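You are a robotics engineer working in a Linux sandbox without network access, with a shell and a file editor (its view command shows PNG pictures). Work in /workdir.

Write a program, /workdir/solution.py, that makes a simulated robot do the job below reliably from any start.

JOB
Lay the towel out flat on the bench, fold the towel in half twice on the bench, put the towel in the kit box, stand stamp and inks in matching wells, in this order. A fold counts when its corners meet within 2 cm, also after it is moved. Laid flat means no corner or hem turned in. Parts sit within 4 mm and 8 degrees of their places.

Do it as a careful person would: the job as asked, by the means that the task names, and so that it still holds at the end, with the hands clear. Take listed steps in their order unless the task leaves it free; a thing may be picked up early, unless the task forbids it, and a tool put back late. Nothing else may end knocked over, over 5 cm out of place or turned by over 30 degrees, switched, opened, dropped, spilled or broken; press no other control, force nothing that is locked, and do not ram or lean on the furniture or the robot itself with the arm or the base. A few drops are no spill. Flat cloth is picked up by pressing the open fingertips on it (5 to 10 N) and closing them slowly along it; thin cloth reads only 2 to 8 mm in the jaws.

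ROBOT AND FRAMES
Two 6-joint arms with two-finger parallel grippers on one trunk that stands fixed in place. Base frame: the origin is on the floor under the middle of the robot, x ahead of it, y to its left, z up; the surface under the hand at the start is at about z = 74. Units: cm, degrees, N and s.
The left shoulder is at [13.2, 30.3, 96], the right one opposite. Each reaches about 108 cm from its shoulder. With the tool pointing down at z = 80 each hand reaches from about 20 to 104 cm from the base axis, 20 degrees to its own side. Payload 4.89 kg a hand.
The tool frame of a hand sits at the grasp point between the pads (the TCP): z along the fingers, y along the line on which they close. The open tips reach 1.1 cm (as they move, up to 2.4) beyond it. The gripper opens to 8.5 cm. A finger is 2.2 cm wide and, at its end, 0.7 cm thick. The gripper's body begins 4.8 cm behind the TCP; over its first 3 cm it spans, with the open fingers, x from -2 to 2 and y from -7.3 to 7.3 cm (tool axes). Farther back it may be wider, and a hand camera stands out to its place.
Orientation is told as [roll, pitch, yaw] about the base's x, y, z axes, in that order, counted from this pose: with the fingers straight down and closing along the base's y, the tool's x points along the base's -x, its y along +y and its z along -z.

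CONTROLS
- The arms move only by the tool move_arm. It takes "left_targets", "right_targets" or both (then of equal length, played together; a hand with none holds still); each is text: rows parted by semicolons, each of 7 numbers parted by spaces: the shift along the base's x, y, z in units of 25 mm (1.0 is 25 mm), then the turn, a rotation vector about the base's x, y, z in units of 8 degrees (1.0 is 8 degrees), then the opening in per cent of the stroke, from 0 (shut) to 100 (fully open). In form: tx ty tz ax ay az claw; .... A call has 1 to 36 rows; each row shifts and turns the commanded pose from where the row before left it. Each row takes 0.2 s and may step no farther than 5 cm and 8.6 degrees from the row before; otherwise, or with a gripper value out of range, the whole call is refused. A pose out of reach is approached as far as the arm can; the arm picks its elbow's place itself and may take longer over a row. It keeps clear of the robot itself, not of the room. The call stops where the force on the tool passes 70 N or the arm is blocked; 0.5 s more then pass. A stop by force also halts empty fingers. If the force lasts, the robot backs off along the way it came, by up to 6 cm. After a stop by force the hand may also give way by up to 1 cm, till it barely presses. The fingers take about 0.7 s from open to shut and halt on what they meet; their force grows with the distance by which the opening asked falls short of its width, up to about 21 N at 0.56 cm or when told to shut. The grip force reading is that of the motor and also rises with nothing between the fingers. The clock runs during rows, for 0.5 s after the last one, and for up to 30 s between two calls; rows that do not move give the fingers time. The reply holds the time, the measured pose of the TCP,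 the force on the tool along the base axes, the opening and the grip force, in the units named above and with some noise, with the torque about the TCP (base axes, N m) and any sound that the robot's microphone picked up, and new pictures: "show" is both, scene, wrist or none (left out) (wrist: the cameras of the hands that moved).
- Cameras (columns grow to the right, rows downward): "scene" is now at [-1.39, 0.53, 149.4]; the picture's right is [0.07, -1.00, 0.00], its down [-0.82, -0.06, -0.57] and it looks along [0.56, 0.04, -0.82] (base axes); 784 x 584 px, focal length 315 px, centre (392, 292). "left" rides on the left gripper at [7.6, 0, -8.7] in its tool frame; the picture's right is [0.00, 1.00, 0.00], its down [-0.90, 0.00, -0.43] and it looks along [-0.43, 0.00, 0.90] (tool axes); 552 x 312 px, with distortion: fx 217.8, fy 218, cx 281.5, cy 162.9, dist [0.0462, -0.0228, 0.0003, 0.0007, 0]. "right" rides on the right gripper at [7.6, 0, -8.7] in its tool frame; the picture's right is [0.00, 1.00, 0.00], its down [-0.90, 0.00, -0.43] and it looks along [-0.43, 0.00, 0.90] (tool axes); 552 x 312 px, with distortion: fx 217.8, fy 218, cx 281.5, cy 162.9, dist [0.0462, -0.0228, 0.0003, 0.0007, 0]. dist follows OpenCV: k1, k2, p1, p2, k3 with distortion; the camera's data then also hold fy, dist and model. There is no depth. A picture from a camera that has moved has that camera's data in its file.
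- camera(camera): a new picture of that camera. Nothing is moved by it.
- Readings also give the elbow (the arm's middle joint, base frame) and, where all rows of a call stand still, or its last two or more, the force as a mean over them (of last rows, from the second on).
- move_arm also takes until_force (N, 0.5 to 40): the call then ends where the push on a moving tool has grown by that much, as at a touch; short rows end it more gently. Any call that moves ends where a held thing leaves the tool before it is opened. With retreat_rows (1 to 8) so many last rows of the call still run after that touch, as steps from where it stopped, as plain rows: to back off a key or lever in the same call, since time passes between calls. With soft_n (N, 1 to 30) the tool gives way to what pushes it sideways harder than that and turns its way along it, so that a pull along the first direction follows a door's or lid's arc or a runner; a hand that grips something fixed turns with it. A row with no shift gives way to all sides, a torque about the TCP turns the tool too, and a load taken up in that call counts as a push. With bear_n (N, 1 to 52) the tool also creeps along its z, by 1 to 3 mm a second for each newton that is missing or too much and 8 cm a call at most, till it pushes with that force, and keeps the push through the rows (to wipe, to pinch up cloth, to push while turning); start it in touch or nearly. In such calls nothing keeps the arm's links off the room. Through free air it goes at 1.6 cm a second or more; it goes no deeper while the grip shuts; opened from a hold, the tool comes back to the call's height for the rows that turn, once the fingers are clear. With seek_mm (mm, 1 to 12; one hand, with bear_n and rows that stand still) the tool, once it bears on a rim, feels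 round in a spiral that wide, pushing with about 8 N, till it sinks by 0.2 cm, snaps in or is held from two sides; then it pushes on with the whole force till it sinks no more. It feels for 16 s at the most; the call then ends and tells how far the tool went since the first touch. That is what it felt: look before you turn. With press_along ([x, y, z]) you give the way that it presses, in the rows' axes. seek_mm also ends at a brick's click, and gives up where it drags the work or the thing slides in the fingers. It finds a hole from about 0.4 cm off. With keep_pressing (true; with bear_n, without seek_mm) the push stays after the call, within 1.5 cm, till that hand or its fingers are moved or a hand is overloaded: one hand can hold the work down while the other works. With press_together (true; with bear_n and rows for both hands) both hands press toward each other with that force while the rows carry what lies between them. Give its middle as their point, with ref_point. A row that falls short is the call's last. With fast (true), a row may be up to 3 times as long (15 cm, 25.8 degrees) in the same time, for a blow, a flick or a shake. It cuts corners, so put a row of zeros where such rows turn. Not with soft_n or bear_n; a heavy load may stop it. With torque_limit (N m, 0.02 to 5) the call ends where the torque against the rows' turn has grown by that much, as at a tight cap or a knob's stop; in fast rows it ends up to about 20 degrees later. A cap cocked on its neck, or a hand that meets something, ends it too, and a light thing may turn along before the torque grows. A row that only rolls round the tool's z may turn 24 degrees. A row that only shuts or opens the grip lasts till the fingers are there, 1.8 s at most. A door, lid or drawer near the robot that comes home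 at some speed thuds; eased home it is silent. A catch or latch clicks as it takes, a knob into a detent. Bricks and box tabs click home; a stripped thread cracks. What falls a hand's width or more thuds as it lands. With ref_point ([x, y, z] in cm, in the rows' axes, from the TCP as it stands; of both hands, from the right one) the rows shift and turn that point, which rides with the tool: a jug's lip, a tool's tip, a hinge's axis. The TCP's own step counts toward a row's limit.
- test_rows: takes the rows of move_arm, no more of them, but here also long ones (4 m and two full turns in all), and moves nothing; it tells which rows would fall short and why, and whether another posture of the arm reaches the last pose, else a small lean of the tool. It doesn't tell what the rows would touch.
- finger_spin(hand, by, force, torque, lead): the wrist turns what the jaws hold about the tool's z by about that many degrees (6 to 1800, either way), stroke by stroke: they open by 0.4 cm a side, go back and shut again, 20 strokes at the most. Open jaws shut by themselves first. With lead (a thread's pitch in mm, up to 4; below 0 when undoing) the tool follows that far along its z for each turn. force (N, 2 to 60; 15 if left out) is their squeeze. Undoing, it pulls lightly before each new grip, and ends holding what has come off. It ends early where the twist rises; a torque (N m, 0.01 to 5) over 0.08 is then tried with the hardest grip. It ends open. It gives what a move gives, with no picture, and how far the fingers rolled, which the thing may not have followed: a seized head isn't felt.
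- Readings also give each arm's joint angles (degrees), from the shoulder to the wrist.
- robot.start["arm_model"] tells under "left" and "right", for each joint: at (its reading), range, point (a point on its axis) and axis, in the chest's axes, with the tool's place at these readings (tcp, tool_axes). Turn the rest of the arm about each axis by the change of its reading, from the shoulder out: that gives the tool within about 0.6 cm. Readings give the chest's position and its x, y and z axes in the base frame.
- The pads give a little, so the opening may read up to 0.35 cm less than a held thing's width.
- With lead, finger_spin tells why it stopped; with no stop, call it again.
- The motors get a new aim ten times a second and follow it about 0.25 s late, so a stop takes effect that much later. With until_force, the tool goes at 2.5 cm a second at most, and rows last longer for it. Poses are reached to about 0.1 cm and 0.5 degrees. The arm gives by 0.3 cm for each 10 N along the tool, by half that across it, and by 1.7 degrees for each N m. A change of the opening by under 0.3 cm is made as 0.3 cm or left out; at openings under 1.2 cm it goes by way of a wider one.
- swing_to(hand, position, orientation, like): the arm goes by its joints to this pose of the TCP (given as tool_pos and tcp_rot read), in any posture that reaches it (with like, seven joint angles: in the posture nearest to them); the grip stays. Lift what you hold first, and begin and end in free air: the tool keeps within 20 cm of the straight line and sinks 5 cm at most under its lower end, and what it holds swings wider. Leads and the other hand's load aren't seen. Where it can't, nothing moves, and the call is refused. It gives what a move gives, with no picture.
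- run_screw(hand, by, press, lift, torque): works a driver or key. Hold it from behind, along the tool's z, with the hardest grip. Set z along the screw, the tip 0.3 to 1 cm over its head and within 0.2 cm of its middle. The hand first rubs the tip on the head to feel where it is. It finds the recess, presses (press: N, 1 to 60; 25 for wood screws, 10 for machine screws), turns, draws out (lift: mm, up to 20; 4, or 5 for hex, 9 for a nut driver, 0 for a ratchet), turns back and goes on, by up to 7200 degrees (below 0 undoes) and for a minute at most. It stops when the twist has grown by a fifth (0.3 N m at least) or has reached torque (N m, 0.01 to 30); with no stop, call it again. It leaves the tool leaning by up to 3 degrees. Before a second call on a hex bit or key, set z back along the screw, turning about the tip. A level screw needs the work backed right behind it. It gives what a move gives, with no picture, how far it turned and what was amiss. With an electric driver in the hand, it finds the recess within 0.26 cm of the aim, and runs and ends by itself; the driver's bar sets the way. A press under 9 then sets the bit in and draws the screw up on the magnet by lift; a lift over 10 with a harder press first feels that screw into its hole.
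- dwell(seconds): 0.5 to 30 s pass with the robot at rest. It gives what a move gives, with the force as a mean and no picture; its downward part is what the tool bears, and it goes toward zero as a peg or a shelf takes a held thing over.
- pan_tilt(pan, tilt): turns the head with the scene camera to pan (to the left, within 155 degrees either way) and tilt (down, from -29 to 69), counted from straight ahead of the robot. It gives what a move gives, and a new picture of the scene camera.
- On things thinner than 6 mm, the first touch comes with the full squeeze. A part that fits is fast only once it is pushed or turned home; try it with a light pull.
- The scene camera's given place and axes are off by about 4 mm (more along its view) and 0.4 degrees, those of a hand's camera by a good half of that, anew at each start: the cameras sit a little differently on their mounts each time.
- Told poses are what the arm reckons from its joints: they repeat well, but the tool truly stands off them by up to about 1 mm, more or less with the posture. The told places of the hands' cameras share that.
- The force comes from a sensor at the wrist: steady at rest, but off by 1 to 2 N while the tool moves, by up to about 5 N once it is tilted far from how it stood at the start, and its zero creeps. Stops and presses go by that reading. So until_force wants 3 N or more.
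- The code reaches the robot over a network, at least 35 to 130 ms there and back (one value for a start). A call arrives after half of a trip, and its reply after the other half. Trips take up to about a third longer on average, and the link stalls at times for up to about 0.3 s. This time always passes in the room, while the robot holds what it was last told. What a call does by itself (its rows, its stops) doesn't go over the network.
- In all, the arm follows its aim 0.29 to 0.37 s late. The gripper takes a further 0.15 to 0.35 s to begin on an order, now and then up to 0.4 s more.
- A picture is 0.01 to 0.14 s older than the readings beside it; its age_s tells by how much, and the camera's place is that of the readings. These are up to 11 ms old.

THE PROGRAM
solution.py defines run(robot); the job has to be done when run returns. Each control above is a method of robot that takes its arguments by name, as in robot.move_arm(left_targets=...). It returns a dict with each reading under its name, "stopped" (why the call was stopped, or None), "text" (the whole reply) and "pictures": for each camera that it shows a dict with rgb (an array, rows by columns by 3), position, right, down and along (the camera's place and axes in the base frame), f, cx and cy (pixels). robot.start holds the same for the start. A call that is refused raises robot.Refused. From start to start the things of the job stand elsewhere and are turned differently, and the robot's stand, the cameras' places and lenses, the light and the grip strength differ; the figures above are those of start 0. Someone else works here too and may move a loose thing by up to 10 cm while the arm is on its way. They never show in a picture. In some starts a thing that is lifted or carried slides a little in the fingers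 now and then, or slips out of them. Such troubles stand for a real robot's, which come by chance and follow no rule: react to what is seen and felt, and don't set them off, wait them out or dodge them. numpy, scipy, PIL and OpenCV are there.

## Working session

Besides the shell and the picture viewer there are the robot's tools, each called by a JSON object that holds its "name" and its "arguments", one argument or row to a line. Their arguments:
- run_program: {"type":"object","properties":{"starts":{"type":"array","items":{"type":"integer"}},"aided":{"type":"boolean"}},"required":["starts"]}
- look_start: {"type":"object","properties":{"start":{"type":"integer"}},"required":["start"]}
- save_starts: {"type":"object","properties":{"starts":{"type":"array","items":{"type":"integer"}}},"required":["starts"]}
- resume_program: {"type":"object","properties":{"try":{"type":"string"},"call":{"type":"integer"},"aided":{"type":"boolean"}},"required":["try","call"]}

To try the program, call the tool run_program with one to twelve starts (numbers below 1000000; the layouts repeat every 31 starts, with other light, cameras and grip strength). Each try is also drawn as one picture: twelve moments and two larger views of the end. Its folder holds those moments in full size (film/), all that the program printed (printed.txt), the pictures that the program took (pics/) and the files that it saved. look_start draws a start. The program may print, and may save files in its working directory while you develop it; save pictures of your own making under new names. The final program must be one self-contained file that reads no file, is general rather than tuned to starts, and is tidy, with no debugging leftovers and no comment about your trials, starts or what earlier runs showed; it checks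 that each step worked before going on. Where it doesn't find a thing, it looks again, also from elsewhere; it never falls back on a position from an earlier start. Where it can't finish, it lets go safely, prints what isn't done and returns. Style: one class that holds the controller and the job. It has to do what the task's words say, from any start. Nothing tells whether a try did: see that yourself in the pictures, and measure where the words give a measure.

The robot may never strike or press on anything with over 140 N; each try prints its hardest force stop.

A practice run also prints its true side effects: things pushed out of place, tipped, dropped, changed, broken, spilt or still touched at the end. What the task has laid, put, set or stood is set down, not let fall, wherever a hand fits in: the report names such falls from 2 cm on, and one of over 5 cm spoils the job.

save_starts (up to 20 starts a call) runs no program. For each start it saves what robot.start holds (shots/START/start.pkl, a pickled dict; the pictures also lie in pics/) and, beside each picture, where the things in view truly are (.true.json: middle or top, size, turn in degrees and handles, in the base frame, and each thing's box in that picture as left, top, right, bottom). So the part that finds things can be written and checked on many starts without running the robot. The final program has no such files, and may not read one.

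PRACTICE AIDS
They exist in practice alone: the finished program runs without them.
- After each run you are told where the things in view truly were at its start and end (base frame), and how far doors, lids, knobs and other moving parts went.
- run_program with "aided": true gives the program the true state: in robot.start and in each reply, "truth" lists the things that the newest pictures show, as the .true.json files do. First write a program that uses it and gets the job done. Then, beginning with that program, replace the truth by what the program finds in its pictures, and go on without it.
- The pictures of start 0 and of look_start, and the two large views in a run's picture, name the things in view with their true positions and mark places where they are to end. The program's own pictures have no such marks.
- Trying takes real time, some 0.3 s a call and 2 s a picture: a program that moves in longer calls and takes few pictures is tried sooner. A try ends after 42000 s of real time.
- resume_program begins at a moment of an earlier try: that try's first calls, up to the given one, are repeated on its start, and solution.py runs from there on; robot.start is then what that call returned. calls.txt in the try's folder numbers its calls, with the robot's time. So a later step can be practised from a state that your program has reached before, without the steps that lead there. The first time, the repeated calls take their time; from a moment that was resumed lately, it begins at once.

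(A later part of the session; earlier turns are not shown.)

```bash
cd /workdir; for s in 0 1 3 4 7 9 12 16 17 22 26 29; do echo "== $s"; grep -E "FLAT|ERR|BOXED|FAILED|@site" runs/038_start$s/log.txt | cut -c1-130; done
```

```text
== 0
>> @site [84.  1.] 0.0
>> spread FAILED at 143 the towel is not where it was
>> FLAT 180 353 arc 1
>> ERR 183 the towel is not where it was
>> spread FAILED at 220 the towel is not where it was
>> FLAT 254 469 arc 0
>> ERR 257 the towel is not where it was
>> FLAT 291 528 arc 1
>> ERR 346 the towel's corners don't meet
== 1
>> @site [68. 20.] 0.0
>> FLAT 139 302 arc 0
>> ERR 221 the towel hangs over the wall of the box
    j.phase=''; shape=j.lay_flat(); log('>> FLAT',j.n,round(j.state['time']),'arc',(odd+k)%2)
== 3
>> @site [66. 29.] 0.0
    j.phase=''; shape=j.lay_flat(); log('>> FLAT',j.n,round(j.state['time']),'arc',(odd+k)%2)
== 4
>> @site [69. 34.] 0.0
>> spread FAILED at 28 the towel is not where it was
>> FLAT 111 254 arc 0
>> ERR 187 the towel's corners don't meet
    j.phase=''; shape=j.lay_flat(); log('>> FLAT',j.n,round(j.state['time']),'arc',(odd+k)%2)
== 7
>> @site [66. 24.] 0.0
    j.phase=''; shape=j.lay_flat(); log('>> FLAT',j.n,round(j.state['time']),'arc',(odd+k)%2)
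== 9
>> @site [74. 20.] 0.0
>> FLAT 92 197 arc 1
>> ERR 223 the towel could not be brought to the box
    j.phase=''; shape=j.lay_flat(); log('>> FLAT',j.n,round(j.state['time']),'arc',(odd+k)%2)
== 12
>> @site [79. -2.] 0.0
>> scan FAILED at 70 stopped in row 11 (left hand): the force on the tool passed its limit at 153 N (the readin
>> scan FAILED at 83 stopped in row 11 (left hand): the force on the tool passed its limit at 168 N (the readin
>> scan FAILED at 96 stopped in row 11 (left hand): the force on the tool passed its limit at 157 N (the readin
>> scan FAILED at 109 stopped in row 11 (left hand): the force on the tool passed its limit at 155 N (the readin
>> scan FAILED at 122 stopped in row 11 (left hand): the force on the tool passed its limit at 163 N (the readin
>> scan FAILED at 137 stopped in row 11 (right hand): the force on the tool passed its limit at 70 N (the readin
>> scan FAILED at 150 stopped in row 11 (left hand): the force on the tool passed its limit at 158 N (the readin
>> brush FAILED at 166 stopped in row 2 (left hand): the force on the tool passed its limit at 92 N (the readings
>> scan FAILED at 180 stopped in row 11 (left hand): the force on the tool passed its limit at 161 N (the readin
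>> scan FAILED at 195 stopped in row 11 (left hand): the force on the tool passed its limit at 148 N (the readin
>> scan FAILED at 208 stopped in row 11 (left hand): the force on the tool passed its limit at 155 N (the readin
>> scan FAILED at 221 stopped in row 11 (left hand): the force on the tool passed its limit at 134 N (the readin
>> scan FAILED at 234 stopped in row 11 (left hand): the force on the tool passed its limit at 133 N (the readin
>> scan FAILED at 247 stopped in row 11 (left hand): the force on the tool passed its limit at 126 N (the readin
>> scan FAILED at 260 stopped in row 11 (left hand): the force on the tool passed its limit at 118 N (the readin
>> scan FAILED at 273 stopped in row 11 (left hand): the force on the tool passed its limit at 119 N (the readin
>> FLAT 290 593 arc 1
>> ERR 291 stopped in row 2 (left hand): the force on the tool passed its limit at 84 N (the readings are from 
>> scan FAILED at 301 stopped in row 11 (left hand): the force on the tool passed its limit at 139 N (the readin
    j.phase=''; shape=j.lay_flat(); log('>> FLAT',j.n,round(j.state['time']),'arc',(odd+k)%2)
== 16
>> @site [89.  5.] 0.0
>> spread FAILED at 62 the towel is not where it was
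    j.phase=''; shape=j.lay_flat(); log('>> FLAT',j.n,round(j.state['time']),'arc',(odd+k)%2)
== 17
>> @site [84. 29.] -5.0
>> FLAT 73 160 arc 1
>> ERR 86 stopped in row 14 (left hand): the held thing left the tool; the commanded pose is now the measured 
>> FLAT 136 290 arc 0
>> ERR 149 stopped in row 14 (left hand): the held thing left the tool; the commanded pose is now the measured 
>> FLAT 204 429 arc 1
>> ERR 258 no hand reaches behind the box
== 22
>> @site [90.  0.] 0.0
>> FLAT 98 197 arc 1
>> ERR 183 the towel hangs over the wall of the box
>> FLAT 261 560 arc 0
>> ERR 342 the towel hangs over the wall of the box
    j.phase=''; shape=j.lay_flat(); log('>> FLAT',j.n,round(j.state['time']),'arc',(odd+k)%2)
== 26
>> @site [79. 24.] -20.0
    j.phase=''; shape=j.lay_flat(); log('>> FLAT',j.n,round(j.state['time']),'arc',(odd+k)%2)
== 29
>> @site [71. -6.] 0.0
>> FLAT 179 365 arc 1
>> ERR 294 the towel hangs over the wall of the box
    j.phase=''; shape=j.lay_flat(); log('>> FLAT',j.n,round(j.state['time']),'arc',(odd+k)%2)
```

```bash
cd /workdir && python dev/gs.py 038 | cut -c1-260; grep -n -i "force\|blocked" runs/038_start12/log.txt | head -12 | cut -c1-260
```

```text
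038_start0 
  FLAT 180 353 arc 1 ERR 183 the towel is not where it was 
  FLAT 254 469 arc 0 ERR 257 the towel is not where it was 
  FLAT 291 528 arc 1 w0.2,0.16 f1.hold@306 2.3/2.1 w0.2,0.16 f1.rel@312 3.1/1.4 f1.see@314 3.1/1.4 f1.br@319 3.3/3.5 f2.see@321 3.3/3.5 w0.4 f2.hold@330 10.0 w0.4 f2.rel@335 4.9 f2.br@339 4.8 bx.see@346 4.8 ERR 346 the towel's corners don't meet
038_start1 
  FLAT 139 302 arc 0 w0.23,0.19 f1.hold@155 3.3/1.4 w0.23,0.19 f1.rel@161 2.8/1.0 f1.see@163 2.8/1.0 f1.br@168 1.4/0.9 f2.see@170 1.4/0.9 w0.42 f2.hold@179 6.0 w0.42 f2.rel@184 3.8 f2.br@188 3.6 bx.see@194 3.6 bx.see@204 3.6 w1.06 bx.hold@211 5.1 w1.06 bx.rel@
038_start3 
038_start4 
  FLAT 111 254 arc 0 w0.16,0.2 f1.hold@126 3.8/1.6 w0.16,0.2 f1.rel@132 5.7/1.2 f1.see@134 5.7/1.2 f1.br@139 5.8/2.1 f2.see@143 5.8/2.1 w0.28 f2.hold@152 6.0 w0.28 f2.rel@157 4.6 f2.br@161 5.9 bx.see@167 5.9 bx.see@187 9.0 ERR 187 the towel's corners don't mee
038_start7 
038_start9 
  FLAT 92 197 arc 1 w0.21,0.16 f1.hold@107 1.5/2.9 w0.21,0.16 f1.rel@113 2.9/2.1 f1.see@115 2.9/2.1 f1.br@120 3.0/2.0 f2.see@124 3.0/2.0 w0.44 f2.hold@133 5.8 w0.44 f2.rel@138 3.1 f2.br@142 2.8 bx.see@148 2.8 bx.see@159 6.5 bx.see@169 6.6 bx.see@179 6.5 bx.see
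038_start12 
  FLAT 290 593 arc 1 ERR 291 stopped in row 2 (left hand): the force on the tool 
038_start16 
038_start17 
  FLAT 73 160 arc 1 w0.13,0.21 ERR 86 stopped in row 14 (left hand): the held thing left th 
  FLAT 136 290 arc 0 w0.13,0.21 ERR 149 stopped in row 14 (left hand): the held thing left t 
  FLAT 204 429 arc 1 w0.16,0.21 f1.hold@219 3.4/2.7 w0.16,0.21 f1.rel@225 2.0/2.6 f1.see@227 2.0/2.6 f1.br@232 0.9/2.0 f2.see@234 0.9/2.0 w0.73 f2.hold@243 9.7 w0.31 f2.rel@248 3.7 f2.br@252 2.7 bx.see@258 2.7 ERR 258 no hand reaches behind the box
038_start22 
  FLAT 98 197 arc 1 w0.2,0.2 f1.hold@113 3.8/2.1 w0.2,0.2 f1.rel@119 1.9/0.4 f1.see@123 1.9/0.4 f1.br@128 1.9/0.5 f2.see@130 1.9/0.5 w0.36 f2.hold@139 7.5 w0.36 f2.rel@144 5.0 f2.br@148 2.7 bx.see@156 2.7 bx.see@164 2.8 w0.45 bx.hold@172 2.9 w0.45 bx.rel@177 2
  FLAT 261 560 arc 0 w0.2,0.17 f1.hold@276 3.3/3.2 w0.2,0.17 f1.rel@282 0.8/1.5 f1.see@284 0.8/1.5 f1.br@289 0.5/1.1 f2.see@291 0.5/1.1 w0.53 f2.hold@300 7.9 w0.53 f2.rel@305 1.3 f2.br@309 1.6 bx.see@315 1.6 bx.see@323 1.7 w1.04 bx.hold@331 1.4 w1.04 bx.rel@33
038_start26 
038_start29 
  FLAT 179 365 arc 1 w0.25,0.21 f1.hold@195 2.8/2.2 w0.25,0.21 f1.rel@201 5.6/3.3 f1.see@205 5.6/3.3 f1.br@210 6.4/3.1 f2.see@212 6.4/3.1 w0.4 f2.hold@221 7.0 w0.4 f2.rel@226 7.0 f2.br@230 7.2 bx.see@236 7.2 bx.see@246 7.1 bx.see@254 7.1 bx.see@262 7.1 bx.see@
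17:15 t19 r43 take/pinch/touch_down  l[52.7,78.8,74.5,42.6,1.3,-1.6] F[-0.8,-0.7,-0.7] w5.05 stopped in row 8 (left hand): the force on the tool changed by as much as was asked; the c
37:31 t62 r227 take/pinch/touch_down  l[65.7,20.9,74.1,30.8,0.7,-1.6] F[-0.6,-0.6,0.7] w3.35 stopped in row 10 (left hand): the force on the tool changed by as much as was asked; the 
38:32 t64 r236 take/pinch/touch_down  r[74.2,-24.9,74.0,44.9,-1.1,1.5] F[0.1,-0.1,1.8] w3.43 stopped in row 9 (right hand): the force on the tool changed by as much as was asked; the 
60:50 t113 r398 take/pinch/touch_down  l[85.9,6.2,74.0,-62.7,-1.8,-0.7] F[-0.4,-1.2,0.6] w3.4 stopped in row 9 (left hand): the force on the tool changed by as much as was asked; the c
61:51 t116 r404 take/pinch/touch_down  r[72.6,-35.6,74.0,26.5,-0.8,1.8] F[0.7,-0.4,1.6] w3.43 stopped in row 10 (right hand): the force on the tool changed by as much as was asked; the
66:55 t127 r456 lay_flat/spread/tauten  l[78.9,18.9,112.3,-89.7,-0.0,0.1] F[-0.3,-0.8,-0.7] w0.16 r[79.0,-23.6,112.3,89.8,0.0,0.0] F[0.1,0.2,-0.4] w0.16 stopped in row 9 (left hand): the force on the tool changed by as much as was asked; the c
86:70 t159 r538 smooth_out/scan/travel  l[100.5,14.1,89.4,-90.0,22.6,-4.8] F[-0.9,-0.7,0.4] w8.53 r[98.1,-18.8,88.6,90.0,13.9,2.0] F[0.6,-0.8,0.8] w8.53 stopped in row 11 (left hand): the force on the tool passed its limit at 153 N (the readin
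87:>> scan FAILED at 70 stopped in row 11 (left hand): the force on the tool passed its limit at 153 N (the readin
91:74 t169 r545 put_down/shake_off/lift  l[101.0,13.5,92.1,-88.3,21.5,-6.1] F[-42.6,9.6,-2.1] w6.75 r[98.0,-18.8,92.7,89.8,12.4,2.9] F[1.2,-0.1,-0.2] w8.48 stopped in row 4 (left hand): the force on the tool passed its limit at 105 N (the reading
105:83 t186 r567 smooth_out/scan/travel  l[101.3,14.0,89.6,-88.7,26.2,-4.6] F[-4.4,-1.6,-0.5] w7.72 r[99.3,-18.6,88.6,90.2,14.6,2.0] F[0.5,0.1,0.3] w8.48 stopped in row 11 (left hand): the force on the tool passed its limit at 168 N (the readin
106:>> scan FAILED at 83 stopped in row 11 (left hand): the force on the tool passed its limit at 168 N (the readin
109:86 t191 r571 put_down/shake_off/set_jaws  l[100.6,13.6,89.0,-88.5,22.8,-6.0] F[-22.4,1.8,-4.9] w8.29 r[99.3,-18.7,88.7,89.6,13.6,3.2] F[-5.0,-2.7,0.2] w8.45 stopped in row 1 (left hand): the force on the tool passed its limit at 75 N (the readings
```

```bash
cd /workdir && for s in 3 7 16; do echo "== $s"; grep -E ">> (CORN scan|SEEN|spread|trail|brush|slide|put_down)" runs/038_start$s/log.txt | sed -E 's/>> //; s/ +/ /g' | awk '/^SEEN/{printf "S%s a%s t%s | ", $2,$4,$6; next} /^CORN/{print $0; next} {printf "%s%s ", $1,$3}' | cut -c1-250; echo; done
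```

```text
== 3
S11 a19 t0.17 | trail23 S25 a37 t0.37 | spread43 S49 a85 t0.85 | spread66 S68 a91 t0.9 | brush71 CORN scan 77 [[5.4,1.0,0.0,2.2],[-0.8,-0.6,0.0,0.5],[-0.6,-0.1,0.6,0.1],[0.3,2.3,0.0,0.8]]
S77 a90 t0.91 | brush80 brush83 brush86 S93 a90 t0.89 | CORN scan 99 [[3.6,0.3,0.0,0.4],[-0.6,-0.0,0.0,0.1],[-0.2,-0.2,0.6,0.1],[0.6,2.5,0.0,0.2]]
S99 a89 t0.89 | spread116 S118 a90 t0.89 | brush121 CORN scan 127 [[0.2,-0.3,0.3,0.3],[-0.5,3.1,0.2,0.3],[3.0,-0.1,0.6,0.0],[-0.2,-0.2,0.0,0.1]]
S127 a90 t0.9 | brush130 brush133 S135 a89 t0.87 | CORN scan 141 [[-0.1,-0.4,0.2,0.0],[-0.4,3.7,0.3,0.1],[3.9,0.1,0.7,0.5],[-0.3,-0.3,0.0,0.2]]
S141 a89 t0.87 | spread158 S160 a91 t0.91 | brush163 CORN scan 169 [[2.2,-0.5,0.0,0.5],[-0.9,-0.6,0.2,0.5],[-0.6,-0.2,0.5,0.1],[0.0,2.1,0.0,0.6]]
S169 a92 t0.92 | brush172 brush175 S179 a93 t0.91 | CORN scan 185 [[2.3,0.0,0.0,0.7],[-0.5,-0.0,0.0,0.0],[-0.3,-0.2,0.5,0.1],[-0.2,0.7,0.0,0.0]]
S185 a92 t0.91 | brush188 brush192 S194 a90 t0.9 | CORN scan 200 [[2.1,-0.2,0.0,0.4],[-0.5,-0.3,0.0,0.2],[-0.2,-0.4,0.5,0.2],[0.2,3.0,0.0,0.2]]
S200 a89 t0.9 | spread217 S219 a90 t0.89 | brush222 CORN scan 228 [[0.3,-0.3,0.3,0.4],[0.0,2.8,0.3,0.1],[3.0,0.2,0.4,0.2],[-0.4,-0.1,0.0,0.1]]
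S228 a90 t0.89 | brush231 brush234 S236 a90 t0.9 | CORN scan 242 [[-0.0,-0.3,0.3,0.0],[0.1,3.3,0.3,0.1],[3.7,0.2,0.5,0.5],[-0.4,-0.3,0.0,0.2]]
S242 a89 t0.9 | brush245 brush249 S251 a90 t0.89 | CORN scan 257 [[0.6,-0.2,0.3,0.6],[2.9,5.0,0.1,1.6],[3.0,0.0,0.5,0.2],[-0.3,0.2,0.0,0.4]]
S257 a89 t0.89 | spread274 S276 a93 t0.93 | brush279 CORN scan 285 [[1.8,0.1,0.0,0.4],[-0.8,-0.4,0.3,0.5],[-0.4,0.5,0.9,0.5],[-0.0,2.0,0.0,0.5]]
S285 a93 t0.94 | brush288 brush291 S295 a94 t0.93 | CORN scan 301 [[1.3,0.3,0.0,0.1],[-0.5,-0.1,0.0,0.2],[-0.1,0.5,0.9,0.4],[-0.0,1.0,0.0,0.1]]
S301 a93 t0.93 | brush304 brush308 

== 7
S11 a17 t0.16 | trail23 S25 a40 t0.39 | spread52 S56 a57 t0.56 | spread73 S78 a86 t0.84 | spread94 S96 a78 t0.73 | spread113 S118 a73 t0.71 | spread135 S140 a97 t0.96 | brush143 CORN scan 149 [[0.8,0.8,0.0,1.2],[1.7,0.2,0.8,1.2],[-0.2,0.8,0.8,0.7],[1
S149 a98 t0.97 | brush152 brush155 S161 a99 t0.98 | CORN scan 167 [[0.6,0.6,0.0,0.9],[1.9,0.3,0.9,1.5],[-0.2,1.0,0.8,0.8],[0.8,0.9,1.6,1.4]]
S167 a98 t0.98 | brush170 brush173 S177 a99 t0.98 | CORN scan 183 [[0.5,0.8,0.0,0.9],[2.5,0.8,1.2,1.7],[-0.3,1.0,0.8,0.8],[0.8,0.9,1.5,1.3]]
S183 a98 t0.98 | spread199 S201 a99 t0.97 | brush204 CORN scan 210 [[1.6,2.4,0.5,2.6],[0.3,0.0,0.8,0.4],[0.0,0.1,0.0,0.1],[0.6,0.0,0.0,0.6]]
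S210 a99 t0.97 | brush213 S217 a99 t0.98 | CORN scan 223 [[1.1,2.4,0.5,1.8],[0.2,0.1,0.8,0.4],[0.2,0.1,0.0,0.3],[0.6,0.2,0.0,0.7]]
S223 a98 t0.98 | brush226 brush229 S236 a98 t0.98 | CORN scan 242 [[2.1,1.0,0.8,2.0],[0.7,0.2,0.8,0.8],[0.2,0.2,0.0,0.3],[0.6,-0.1,0.0,0.5]]
S242 a98 t0.98 | brush245 brush245 brush248 S253 a98 t0.98 | CORN scan 259 [[1.9,0.6,0.8,1.8],[0.8,0.2,0.7,0.9],[0.2,0.1,0.0,0.3],[0.6,-0.0,0.0,0.5]]
S259 a98 t0.98 | spread275 S277 a99 t0.97 | brush280 CORN scan 286 [[1.6,2.6,0.8,2.4],[0.6,-0.1,1.1,0.5],[0.3,0.0,0.0,0.3],[0.5,0.1,0.0,0.6]]
S286 a99 t0.98 | brush289 

== 16
S15 a15 t0.14 | trail28 S30 a36 t0.35 | spread47 S51 a95 t0.95 | brush54 CORN scan 60 [[4.2,-11.3,0.3,0.7],[10.1,7.1,0.0,5.8],[-2.2,2.4,0.0,1.7],[-1.9,7.0,0.0,1.3]]
S60 a91 t0.92 | spreadat put_down66 S73 a92 t0.92 | brush76 slide79 S83 a99 t0.97 | CORN scan 89 [[0.1,-0.4,0.3,0.1],[0.5,-0.3,0.0,0.5],[-0.8,0.5,0.2,0.4],[1.7,1.6,0.0,1.5]]
S89 a98 t0.97 | brush92 brush92 S94 a99 t0.98 | CORN scan 100 [[0.1,-0.4,0.3,0.1],[0.5,-0.3,0.0,0.5],[-0.6,0.5,0.2,0.4],[1.6,1.5,0.0,1.4]]
S100 a99 t0.98 | brush103 brush106 S108 a97 t0.96 | CORN scan 114 [[-0.2,-0.2,0.3,0.2],[0.6,-0.1,0.0,0.7],[-0.8,0.6,0.1,0.5],[1.6,1.2,0.0,1.3]]
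S114 a96 t0.96 | spread130 S132 a99 t0.98 | brush135 CORN scan 141 [[1.0,1.1,2.8,1.5],[0.3,-0.5,0.0,0.2],[0.8,1.3,1.7,1.0],[0.3,0.3,1.1,0.5]]
S141 a99 t0.98 | brush144 brush147 S149 a99 t0.97 | CORN scan 155 [[1.5,2.7,2.3,3.0],[0.4,-0.1,0.0,0.4],[0.9,1.3,1.7,1.2],[0.4,0.2,1.1,0.6]]
S155 a98 t0.97 | brush158 brush161 brush164 S170 a98 t0.98 | CORN scan 176 [[1.3,2.3,2.4,2.5],[0.5,-0.1,0.0,0.4],[0.7,1.1,1.8,1.1],[0.2,-0.3,1.8,1.4]]
S176 a97 t0.98 | spread203 S205 a96 t0.95 | brush208 CORN scan 214 [[0.7,0.6,1.9,1.1],[0.0,0.5,0.1,0.6],[2.8,2.8,0.0,1.1],[-1.2,0.1,0.9,0.1]]
S214 a96 t0.95 | brush217 brush220 brush223 brush226 S230 a93 t0.91 | CORN scan 236 [[0.5,0.6,1.8,0.8],[0.2,-0.8,0.1,0.3],[5.3,-6.1,0.0,0.4],[7.1,3.4,1.0,7.3]]
S236 a93 t0.91 | spread252 S254 a99 t0.99 | brush257 CORN scan 263 [[0.1,0.0,0.0,0.1],[-0.2,-0.5,0.0,0.2],[-0.4,0.1,0.0,0.1],[1.5,1.2,0.0,1.5]]
S263 a99 t0.99 | brush266 S268 a100 t1.0 | CORN scan 274 [[-0.1,0.0,0.0,0.1],[-0.2,-0.3,0.0,0.1],[-0.5,0.1,0.0,0.1],[1.9,1.5,0.0,1.5]]
S274 a100 t1.0 | brush277 S279 a100 t1.0 | CORN scan 285 [[-0.1,0.2,0.0,0.2],[-0.2,-0.3,0.0,0.1],[-0.3,0.1,0.0,0.1],[1.9,1.5,0.0,1.5]]
S285 a100 t1.0 | spread312 S314 a98 t0.95 | brush317 CORN scan 323 [[0.2,-0.3,0.4,0.2],[0.6,-0.3,1.1,0.5],[0.6,1.4,1.5,1.1],[0.1,0.2,0.2,0.4]]
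S323 a99 t0.98 | brush326 
```

```bash
cd /workdir && cat dev/seq.py; rm -f tmp/a.png; python dev/seq.py 038_start7
```

```text
# seq.py RUN first last : sheet of top views with the action that followed
import sys,glob,re,cv2,numpy as np
T=[]
for spec in sys.argv[1:]:
    run,a,b=(spec.split(':')+['0','9999'])[:3] if spec.count(':')==0 else spec.split(':')
    acts={}; n=None
    for l in open(f'runs/{run}/log.txt'):
        w=l.split()
        if l.startswith('>> SEEN'): n=int(w[2]); acts[n]=[]
        elif n and l.startswith('>> pinch'):
            acts[n].append(' '.join(f'{h}{x} d{np.linalg.norm(np.array(v.split(),float)):.0f}' for h,x,v in re.findall(r'([lr]) w ([\d.]+) c\d \[([^\]]*)\]',l)))
        elif n and l.startswith('>>') and w[1] not in('GAP','BOX','w','CORN','scan'): acts[n].append(' '.join(x for x in w[1:] if x not in('done','at') and not x.isdigit())[:36])
    for n in acts:
        if int(a)<=n<=int(b):
            im=cv2.resize(cv2.imread(f'runs/{run}/v{n:03d}.png')[20:-20],(250,222),interpolation=cv2.INTER_AREA)
            for i,s in enumerate([f'{run[9:]}/{n}']+acts[n][:4]): cv2.putText(im,s,(2,11+12*i),0,.4,(0,0,0) if i else (0,0,255))
            T.append(im)
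c=7; T+=[T[0]*0]*(-len(T)%c); cv2.imwrite('tmp/a.png',np.vstack([np.hstack(T[i:i+c]) for i in range(0,len(T),c)]))
```

View /workdir/tmp/a.png

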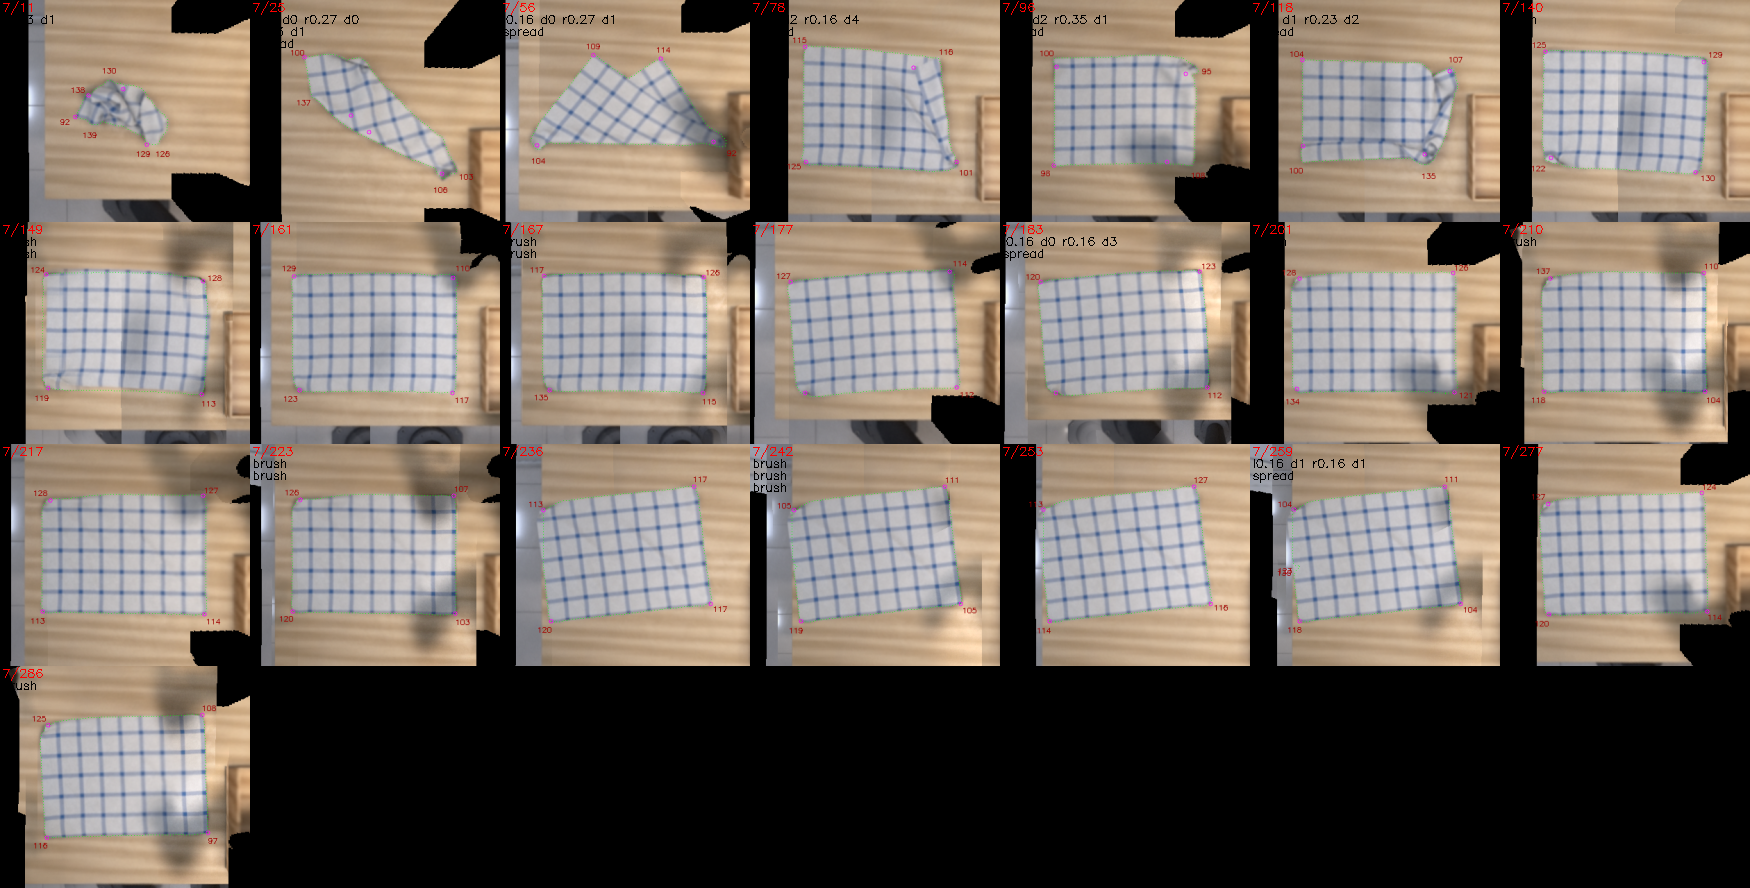

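```bash
cd /workdir && rm -f tmp/a.png; python dev/seq.py 038_start3:0:235 038_start26:0:999
```

```text
(no output)
```

View /workdir/tmp/a.png

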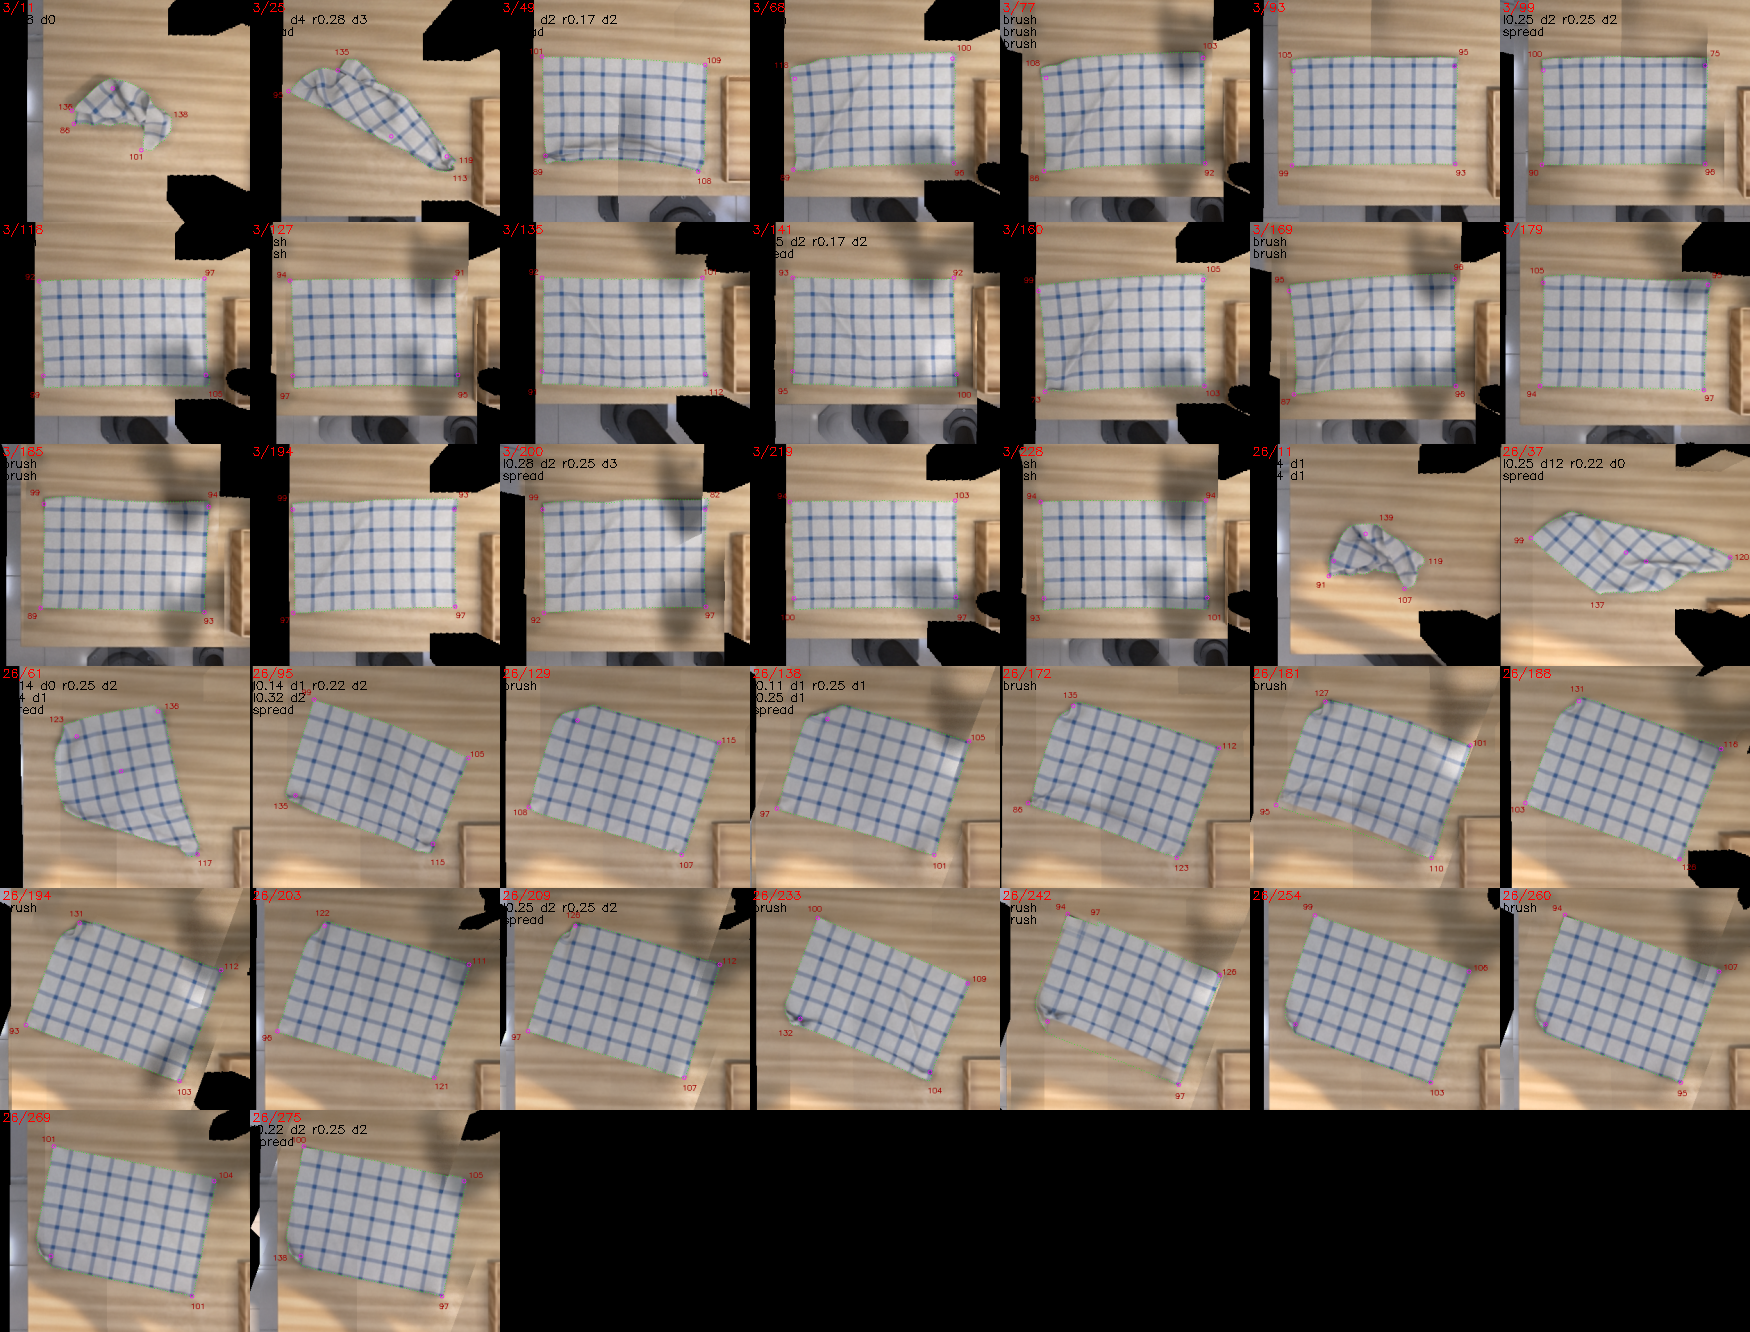

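```bash
cd /workdir && cat dev/bot.py | head -30; python dev/bot.py 038 | cut -c1-220; grep -h "GAP f1.\(rel\|br\)" runs/038_start*/log.txt | cut -c8-100
```

```text
# how far the bottom corners moved between the look before a fold and its end
import sys,glob,re; sys.path.insert(0,'dev'); from t5 import *
for run in sorted((r for a in sys.argv[1:] for r in glob.glob('runs/'+a+'*'))):
    R={r[0]:r for r in recs(run)}; L=open(run+'/log.txt').read(); K=lambda n:np.array(R[int(n)][3]['towel']['own_corners'])
    for m in re.finditer(r'FLAT (\d+)(?:(?!FLAT).)*?GAP f1.pin (\d+)(?:(?!f1.pin|FLAT).)*?GAP f1.hold (\d+)(?:(?!f1.pin|FLAT).)*?GAP f2.see (\d+)(?:(?!FLAT).)*?GAP f2.hold (\d+)',L,re.S):
        a,b,c,d,e=map(K,m.groups()); near=np.argsort(a[:,0])[:2]; near=near[np.argsort(-a[near,1])]
        st=near[np.linalg.norm((e-d)[near],axis=1).argmin()]
        print(run[5:].ljust(12),'pinch',(b-a)[near,:2].ravel(),'arc',(c-b)[near,:2].ravel(),'iron',(d-c)[near,:2].ravel(),'| f2',(e-d)[st,:2])
038_start0   pinch [ 0.4  0.   0.4 -0.1] arc [ 0.3 -0.1 -0.3  0.2] iron [-0.5  0.3 -0.8 -0.7] | f2 [0.  0.6]
038_start1   pinch [0.3 0.1 0.5 0. ] arc [-1.3 -0.3  0.   0. ] iron [-0.1  0.1 -1.   0.1] | f2 [ 0.1 -0.1]
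038_start17  pinch [0.2 0.1 0.4 0. ] arc [-0.6 -0.9 -0.7  0.2] iron [ 0.   1.2 -0.1 -0.2] | f2 [ 0.1 -0.2]
038_start22  pinch [ 0.4  0.1  0.6 -0.3] arc [-0.9  0.   0.2  0.1] iron [-0.2  0.1 -0.2 -0.1] | f2 [0.2 0.4]
038_start22  pinch [ 0.5  0.1  0.8 -0.2] arc [-0.6 -0.3 -2.   0.4] iron [-0.4  0.3  0.  -0.3] | f2 [ 0.  -0.6]
038_start29  pinch [1.5 0.5 0.8 0.5] arc [-1.1  0.5  0.  -0.1] iron [-0.3 -0.9 -1.4 -0.6] | f2 [ 0.  -0.5]
038_start4   pinch [0.1 0.  0.2 0. ] arc [-0.7 -0.6 -1.4 -0.3] iron [-0.2  0.3  0.1  0.2] | f2 [0.2 0.1]
038_start9   pinch [ 0.   0.   0.2 -0.1] arc [ 0.1 -0.1  0.2 -0.1] iron [-0.3 -0.3 -1.3 -1.2] | f2 [ 0.2 -0.2]
f1.rel 312 03/12 3.1 1.4 [3.0, 0.6, 0.0] [1.4, -0.1, 0.3] top 2.8
f1.br 319 03/12 3.3 3.5 [3.3, 0.0, 0.1] [3.4, -0.7, 0.2] top 2.2
f1.rel 161 03/12 2.8 1.0 [-1.8, 1.5, -1.5] [-0.7, -0.2, -0.7] top 1.6
f1.br 168 03/12 1.4 0.9 [-1.1, 0.4, -0.8] [-0.6, -0.1, -0.6] top 1.5
f1.rel 225 03/12 2.0 2.6 [-1.0, -1.3, -1.1] [0.4, 1.5, -2.1] top 2.2
f1.br 232 03/12 0.9 2.0 [0.2, 0.0, -0.9] [0.8, 0.8, -1.7] top 1.8
f1.rel 119 03/12 1.9 0.4 [-1.8, -0.6, 0.0] [-0.2, 0.1, -0.3] top 1.8
f1.br 128 03/12 1.9 0.5 [-1.7, -0.9, 0.0] [0.0, 0.1, -0.5] top 1.7
f1.rel 282 03/12 0.8 1.5 [-0.7, 0.2, -0.2] [0.1, -0.4, -1.4] top 1.6
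f1.br 289 03/12 0.5 1.1 [-0.2, -0.5, 0.0] [0.2, -0.3, -1.0] top 1.1
f1.rel 201 03/12 5.6 3.3 [-5.3, 1.7, -0.2] [-2.3, -0.7, -2.3] top 2.4
f1.br 210 03/12 6.4 3.1 [-6.2, 1.6, -0.3] [-2.2, -0.3, -2.1] top 2.2
f1.rel 132 03/12 5.7 1.2 [-5.6, -0.9, 0.2] [-0.9, -0.2, -0.8] top 3.0
f1.br 139 03/12 5.8 2.1 [-5.7, -0.9, 0.5] [-0.1, -0.0, -2.1] top 3.3
f1.rel 113 03/12 2.9 2.1 [-2.9, -0.4, -0.3] [-0.1, -1.7, 1.2] top 2.9
f1.br 120 03/12 3.0 2.0 [-3.0, -0.5, -0.1] [-0.7, -1.3, 1.3] top 1.8
```

```bash
cd /workdir && rm -f tmp/a.png; python dev/seq.py 038_start0:290:350 038_start1:138:222 038_start4:110:188 038_start9:91:170 038_start22:97:184 038_start29:178:247
```

```text
(no output)
```

View /workdir/tmp/a.png

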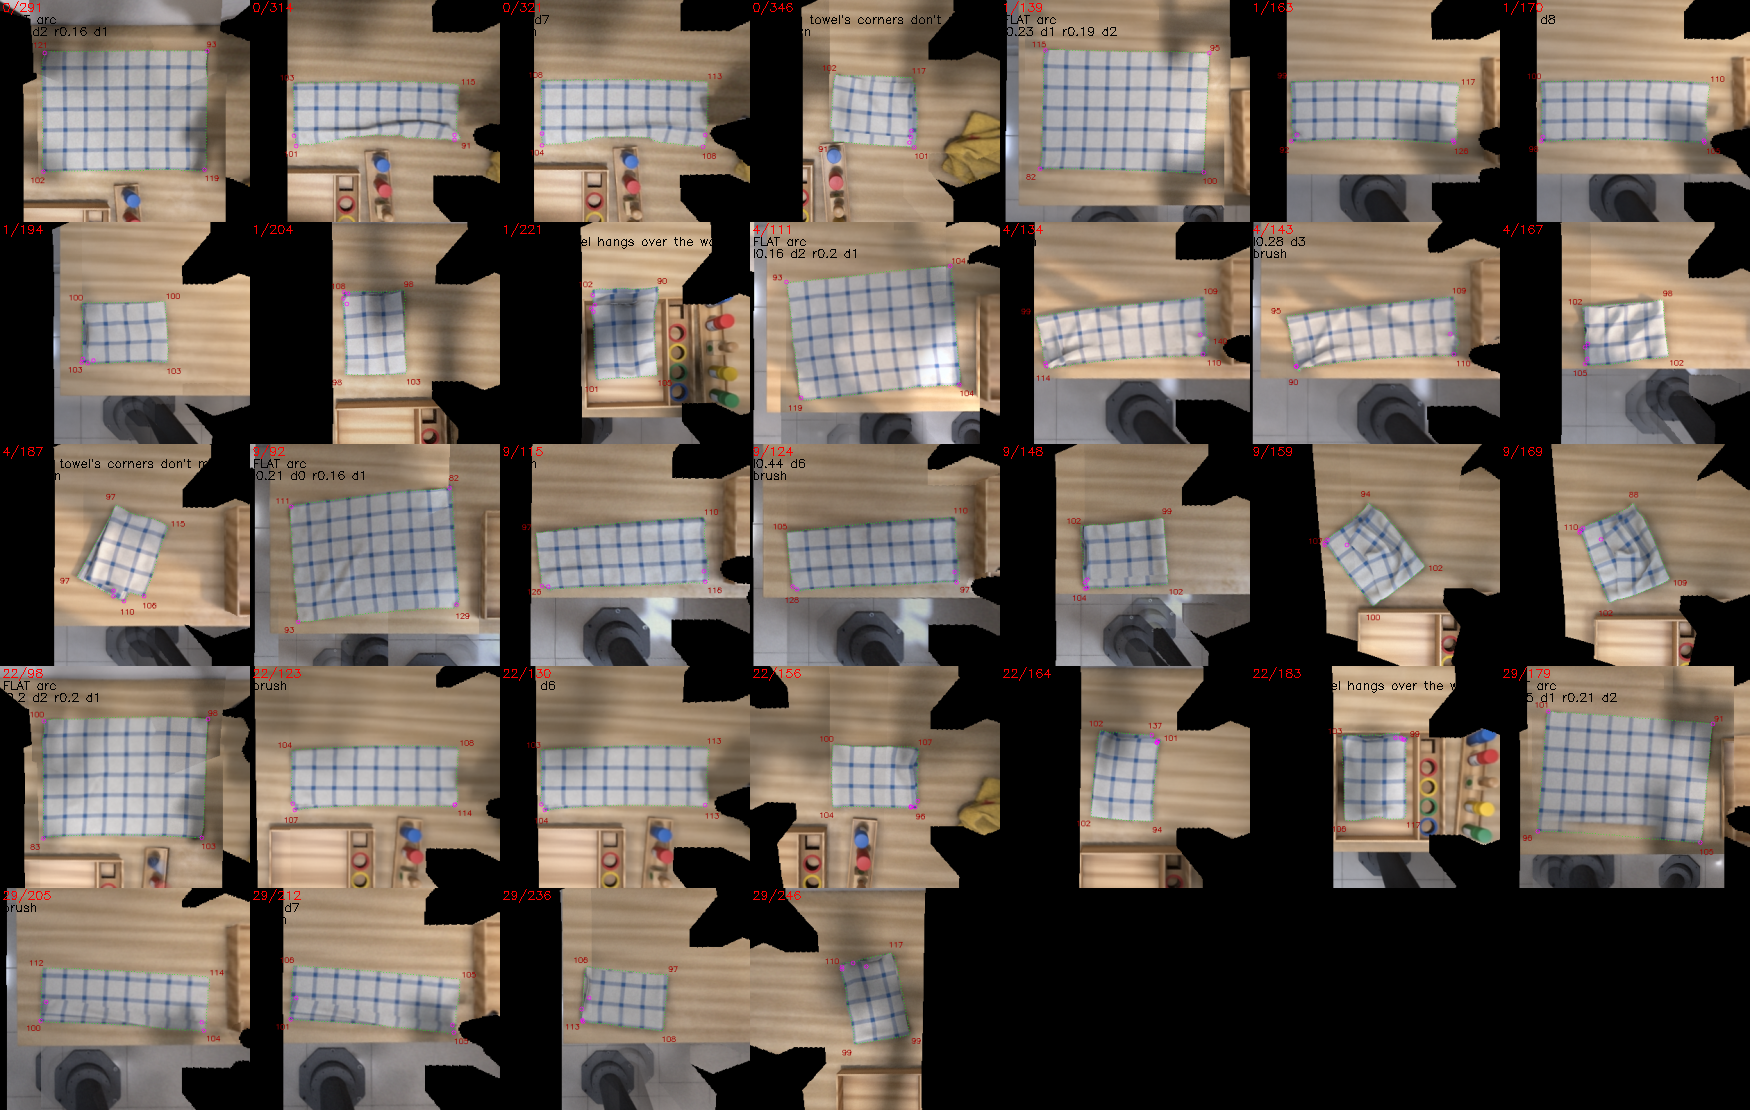

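```bash
cd /workdir && cat > dev/pin.py <<'E'
# pinches followed by a picture: corner before (z) and after (relative to fingertips)
import sys,glob,re; sys.path.insert(0,'dev'); from t5 import *
from scipy.spatial.transform import Rotation as Ro
rows=[]
for run in sorted((r for a in sys.argv[1:] for r in glob.glob('runs/'+a+'*'))):
    try: R={r[0]:r for r in recs(run)}; L=open(run+'/log.txt').read()
    except Exception: continue
    K=lambda n:np.array(R[int(n)][3]['towel']['own_corners'])
    def tip(n,h):
        s=R[int(n)][2]; T=Ro.from_euler('xyz',s[h+'_tcp_rot'],degrees=True); return np.array(s[h+'_tool_pos'])+T.apply([0,0,-2.4]),T
    for m in re.finditer(r'>> pinch (\d+)([^\n]*)\n(?:[^>][^\n]*\n)*>> GAP f1.pin (\d+)(?:(?!f1.pin|FLAT).)*?GAP f1.hold (\d+)(?:(?!f1.pin|FLAT).)*?GAP f1.rel (\d+)',L,re.S):
        n0,txt,n1,n2,n3=m.groups()
        for h in('left','right'):
            p,T=tip(n1,h); i=np.linalg.norm(K(n1)-p,axis=1).argmin(); q,U=tip(n2,h)
            sw=re.search(h[0]+r' w [^\]]*\] lean (\d+)(?: sl \S+ sw (\S+))?',txt)
            d=K(n3)[i]-K(n3)[3-i]
            rows.append((round(K(n0)[i,2]-74.1,1),run[5:].replace('start',''),h[0],'w',R[int(n1)][2][h+'_grip_width'],sw.groups() if sw else '','was',round(np.linalg.norm((K(n0)[i]-p)[:2]),1),'in',T.inv().apply(K(n1)[i]-p).round(1),'hold',U.inv().apply(K(n2)[i]-q).round(1),'gap',d.round(1)))
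for r in sorted(rows,key=lambda r:r[0]): print(*r)
E
python dev/pin.py 03 | sed -E "s/ +/ /g; s/'//g; s/\[ /[/g"
```

```text
0.0 034_4 l w 0.0 (2, None) was 2.0 in [-0.5 -1.9 -0.9] hold [-0.5 -1.9 -0.9] gap [33.4 -0.9 -0.7]
0.0 038_4 l w 0.16 (2, -45) was 1.2 in [-1. 0.6 -1. ] hold [-1.3 -0.8 -0.7] gap [0.9 0.2 0.8]
0.7 034_9 r w 0.23 (14, None) was 2.4 in [-2.5 0.3 0.1] hold [-2. -0.6 -0.7] gap [3.2 1.4 1.3]
0.9 034_22 r w 0.17 (38, None) was 1.1 in [1.2 0. 0.2] hold [1.2 0. 0.2] gap [0. 0.9 1.6]
0.9 034_4 r w 0.2 (14, None) was 1.3 in [-1.3 -0.1 0.1] hold [-1.3 -0.1 0.1] gap [31.4 1.4 -0.5]
0.9 034_4 r w 0.2 was 1.3 in [-1.3 -0.1 0.1] hold [-1.4 -0.1 0.1] gap [5. 0.3 0.2]
0.9 038_4 r w 0.2 (16, 0) was 0.8 in [-0.8 -0.2 -0. ] hold [-0.7 0. -0. ] gap [5.6 0.9 -0.2]
1.0 034_29 r w 0.29 (2, None) was 0.3 in [0.3 0.1 -0.1] hold [-0. -0. -0.] gap [2.4 2.2 1.4]
1.0 034_7 r w 0.16 (2, None) was 0.0 in [0. -0. -0.] hold [0.1 -0. 0. ] gap [2.2 0. 1.7]
1.0 034_9 r w 0.23 (10, None) was 1.2 in [-1.2 -0.1 0.1] hold [-1.2 -0.1 0.1] gap [0.5 1. 1.2]
1.0 038_17 l w 0.16 (26, 0) was 1.1 in [-1.2 0. 0.1] hold [-1.1 0.1 -0. ] gap [-0.5 -1.5 2.1]
1.0 038_9 l w 0.21 (2, -42) was 0.4 in [-0.4 -0. -0.1] hold [-0.5 0. -0.1] gap [-0.1 -1.7 1.2]
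1.1 038_29 l w 0.25 (2, -43) was 0.5 in [-0.5 0.1 0. ] hold [-0.5 0. 0. ] gap [5.3 -1.7 0.2]
1.3 034_4 l w 0.16 (2, None) was 0.2 in [-0.2 -0. 0.3] hold [-0.2 -0.1 0.4] gap [-0.5 -1.8 0.5]
1.4 034_7 l w 0.16 (2, None) was 0.5 in [-0.5 0. 0.2] hold [-0.5 0. 0.2] gap [-0.2 -0.2 0.2]
1.6 034_16 l w 0.26 (34, None) was 0.7 in [-0.6 0. 0.4] hold [-0.6 -0. 0.4] gap [1.6 -1.1 1. ]
1.6 034_29 l w 0.21 (2, None) was 0.1 in [0.1 0. 0.6] hold [0. 0. 0.7] gap [-0.5 -0.4 -0.1]
1.7 034_22 l w 0.17 (36, None) was 0.8 in [-0.5 0. 0.7] hold [-0.4 0. 0.7] gap [-1. -0.9 0.1]
1.8 034_17 r w 0.21 (34, None) was 1.5 in [1.1 0. 1.1] hold [1.1 -0. 1. ] gap [4.1 0.9 1.4]
1.8 034_9 l w 0.21 (2, None) was 0.3 in [0.3 -0. 0.7] hold [0.4 -0. 0.7] gap [-1.1 -1.4 -0.8]
1.8 038_0 r w 0.16 (22, 0) was 0.2 in [0.1 -0. 0.6] hold [-0. 0. 0.7] gap [-1.4 0.1 -0.3]
1.8 038_1 l w 0.23 (2, -42) was 0.3 in [-0.3 0. 0.7] hold [-0.3 0. 0.8] gap [1.8 -1.5 1.5]
1.8 038_1 r w 0.19 (2, 45) was 1.4 in [-1.4 -0. 0.7] hold [-1.3 -0. 0.7] gap [0.7 0.2 0.7]
1.8 038_17 r w 0.21 (36, 0) was 0.9 in [-0.5 -0.1 0.8] hold [-0.5 0. 0.7] gap [1.1 1.2 1.1]
1.8 038_22 r w 0.2 (36, -15) was 1.3 in [-0.9 0. 1. ] hold [-1. 0. 1.1] gap [0.2 -0.1 0.3]
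2.0 034_16 r w 0.19 (40, None) was 0.5 in [-0.1 -0.1 0.7] hold [0. 0. 0.7] gap [0.9 0.2 2.2]
2.0 034_17 l w 0.16 (26, None) was 1.1 in [0.7 -0. 1. ] hold [0.8 -0. 1.1] gap [2.7 -1.9 2.7]
2.0 038_29 r w 0.21 (2, 45) was 1.5 in [-1.5 0. 0.7] hold [-1.5 0.1 0.8] gap [2.3 0.7 2.3]
2.1 038_22 l w 0.2 (34, 0) was 1.0 in [-0.5 -0. 1. ] hold [-0.5 -0.1 1. ] gap [0.7 -0.2 0.2]
2.1 038_9 r w 0.16 (14, 0) was 0.6 in [-0.4 0. 1. ] hold [-0.4 0. 1. ] gap [-2.9 -0.4 -0.3]
2.4 038_22 l w 0.2 (38, 15) was 2.0 in [-1.1 0. 1.9] hold [-1.2 -0.1 1.8] gap [1.8 0.6 0. ]
2.4 038_22 r w 0.17 (36, 0) was 0.6 in [0. 0. 1.1] hold [0.2 0.1 1.1] gap [-0.1 0.4 1.4]
2.5 034_16 l w 0.19 (32, None) was 1.2 in [-0.5 0. 1.4] hold [-0.5 0. 1.4] gap [-0.3 -0.3 -0.1]
2.6 034_16 r w 0.16 (36, None) was 1.3 in [0.4 -0. 1.6] hold [0.4 -0. 1.6] gap [0.1 0.5 -0.1]
2.8 034_9 l w 0.23 (2, None) was 0.1 in [0. -0. 1.7] hold [0.1 0.1 1.8] gap [0.4 -1.2 0.2]
3.0 038_0 l w 0.2 (28, 0) was 1.6 in [-0.7 0. 2.1] hold [-0.8 0. 1.9] gap [-3. -0.6 0. ]
```

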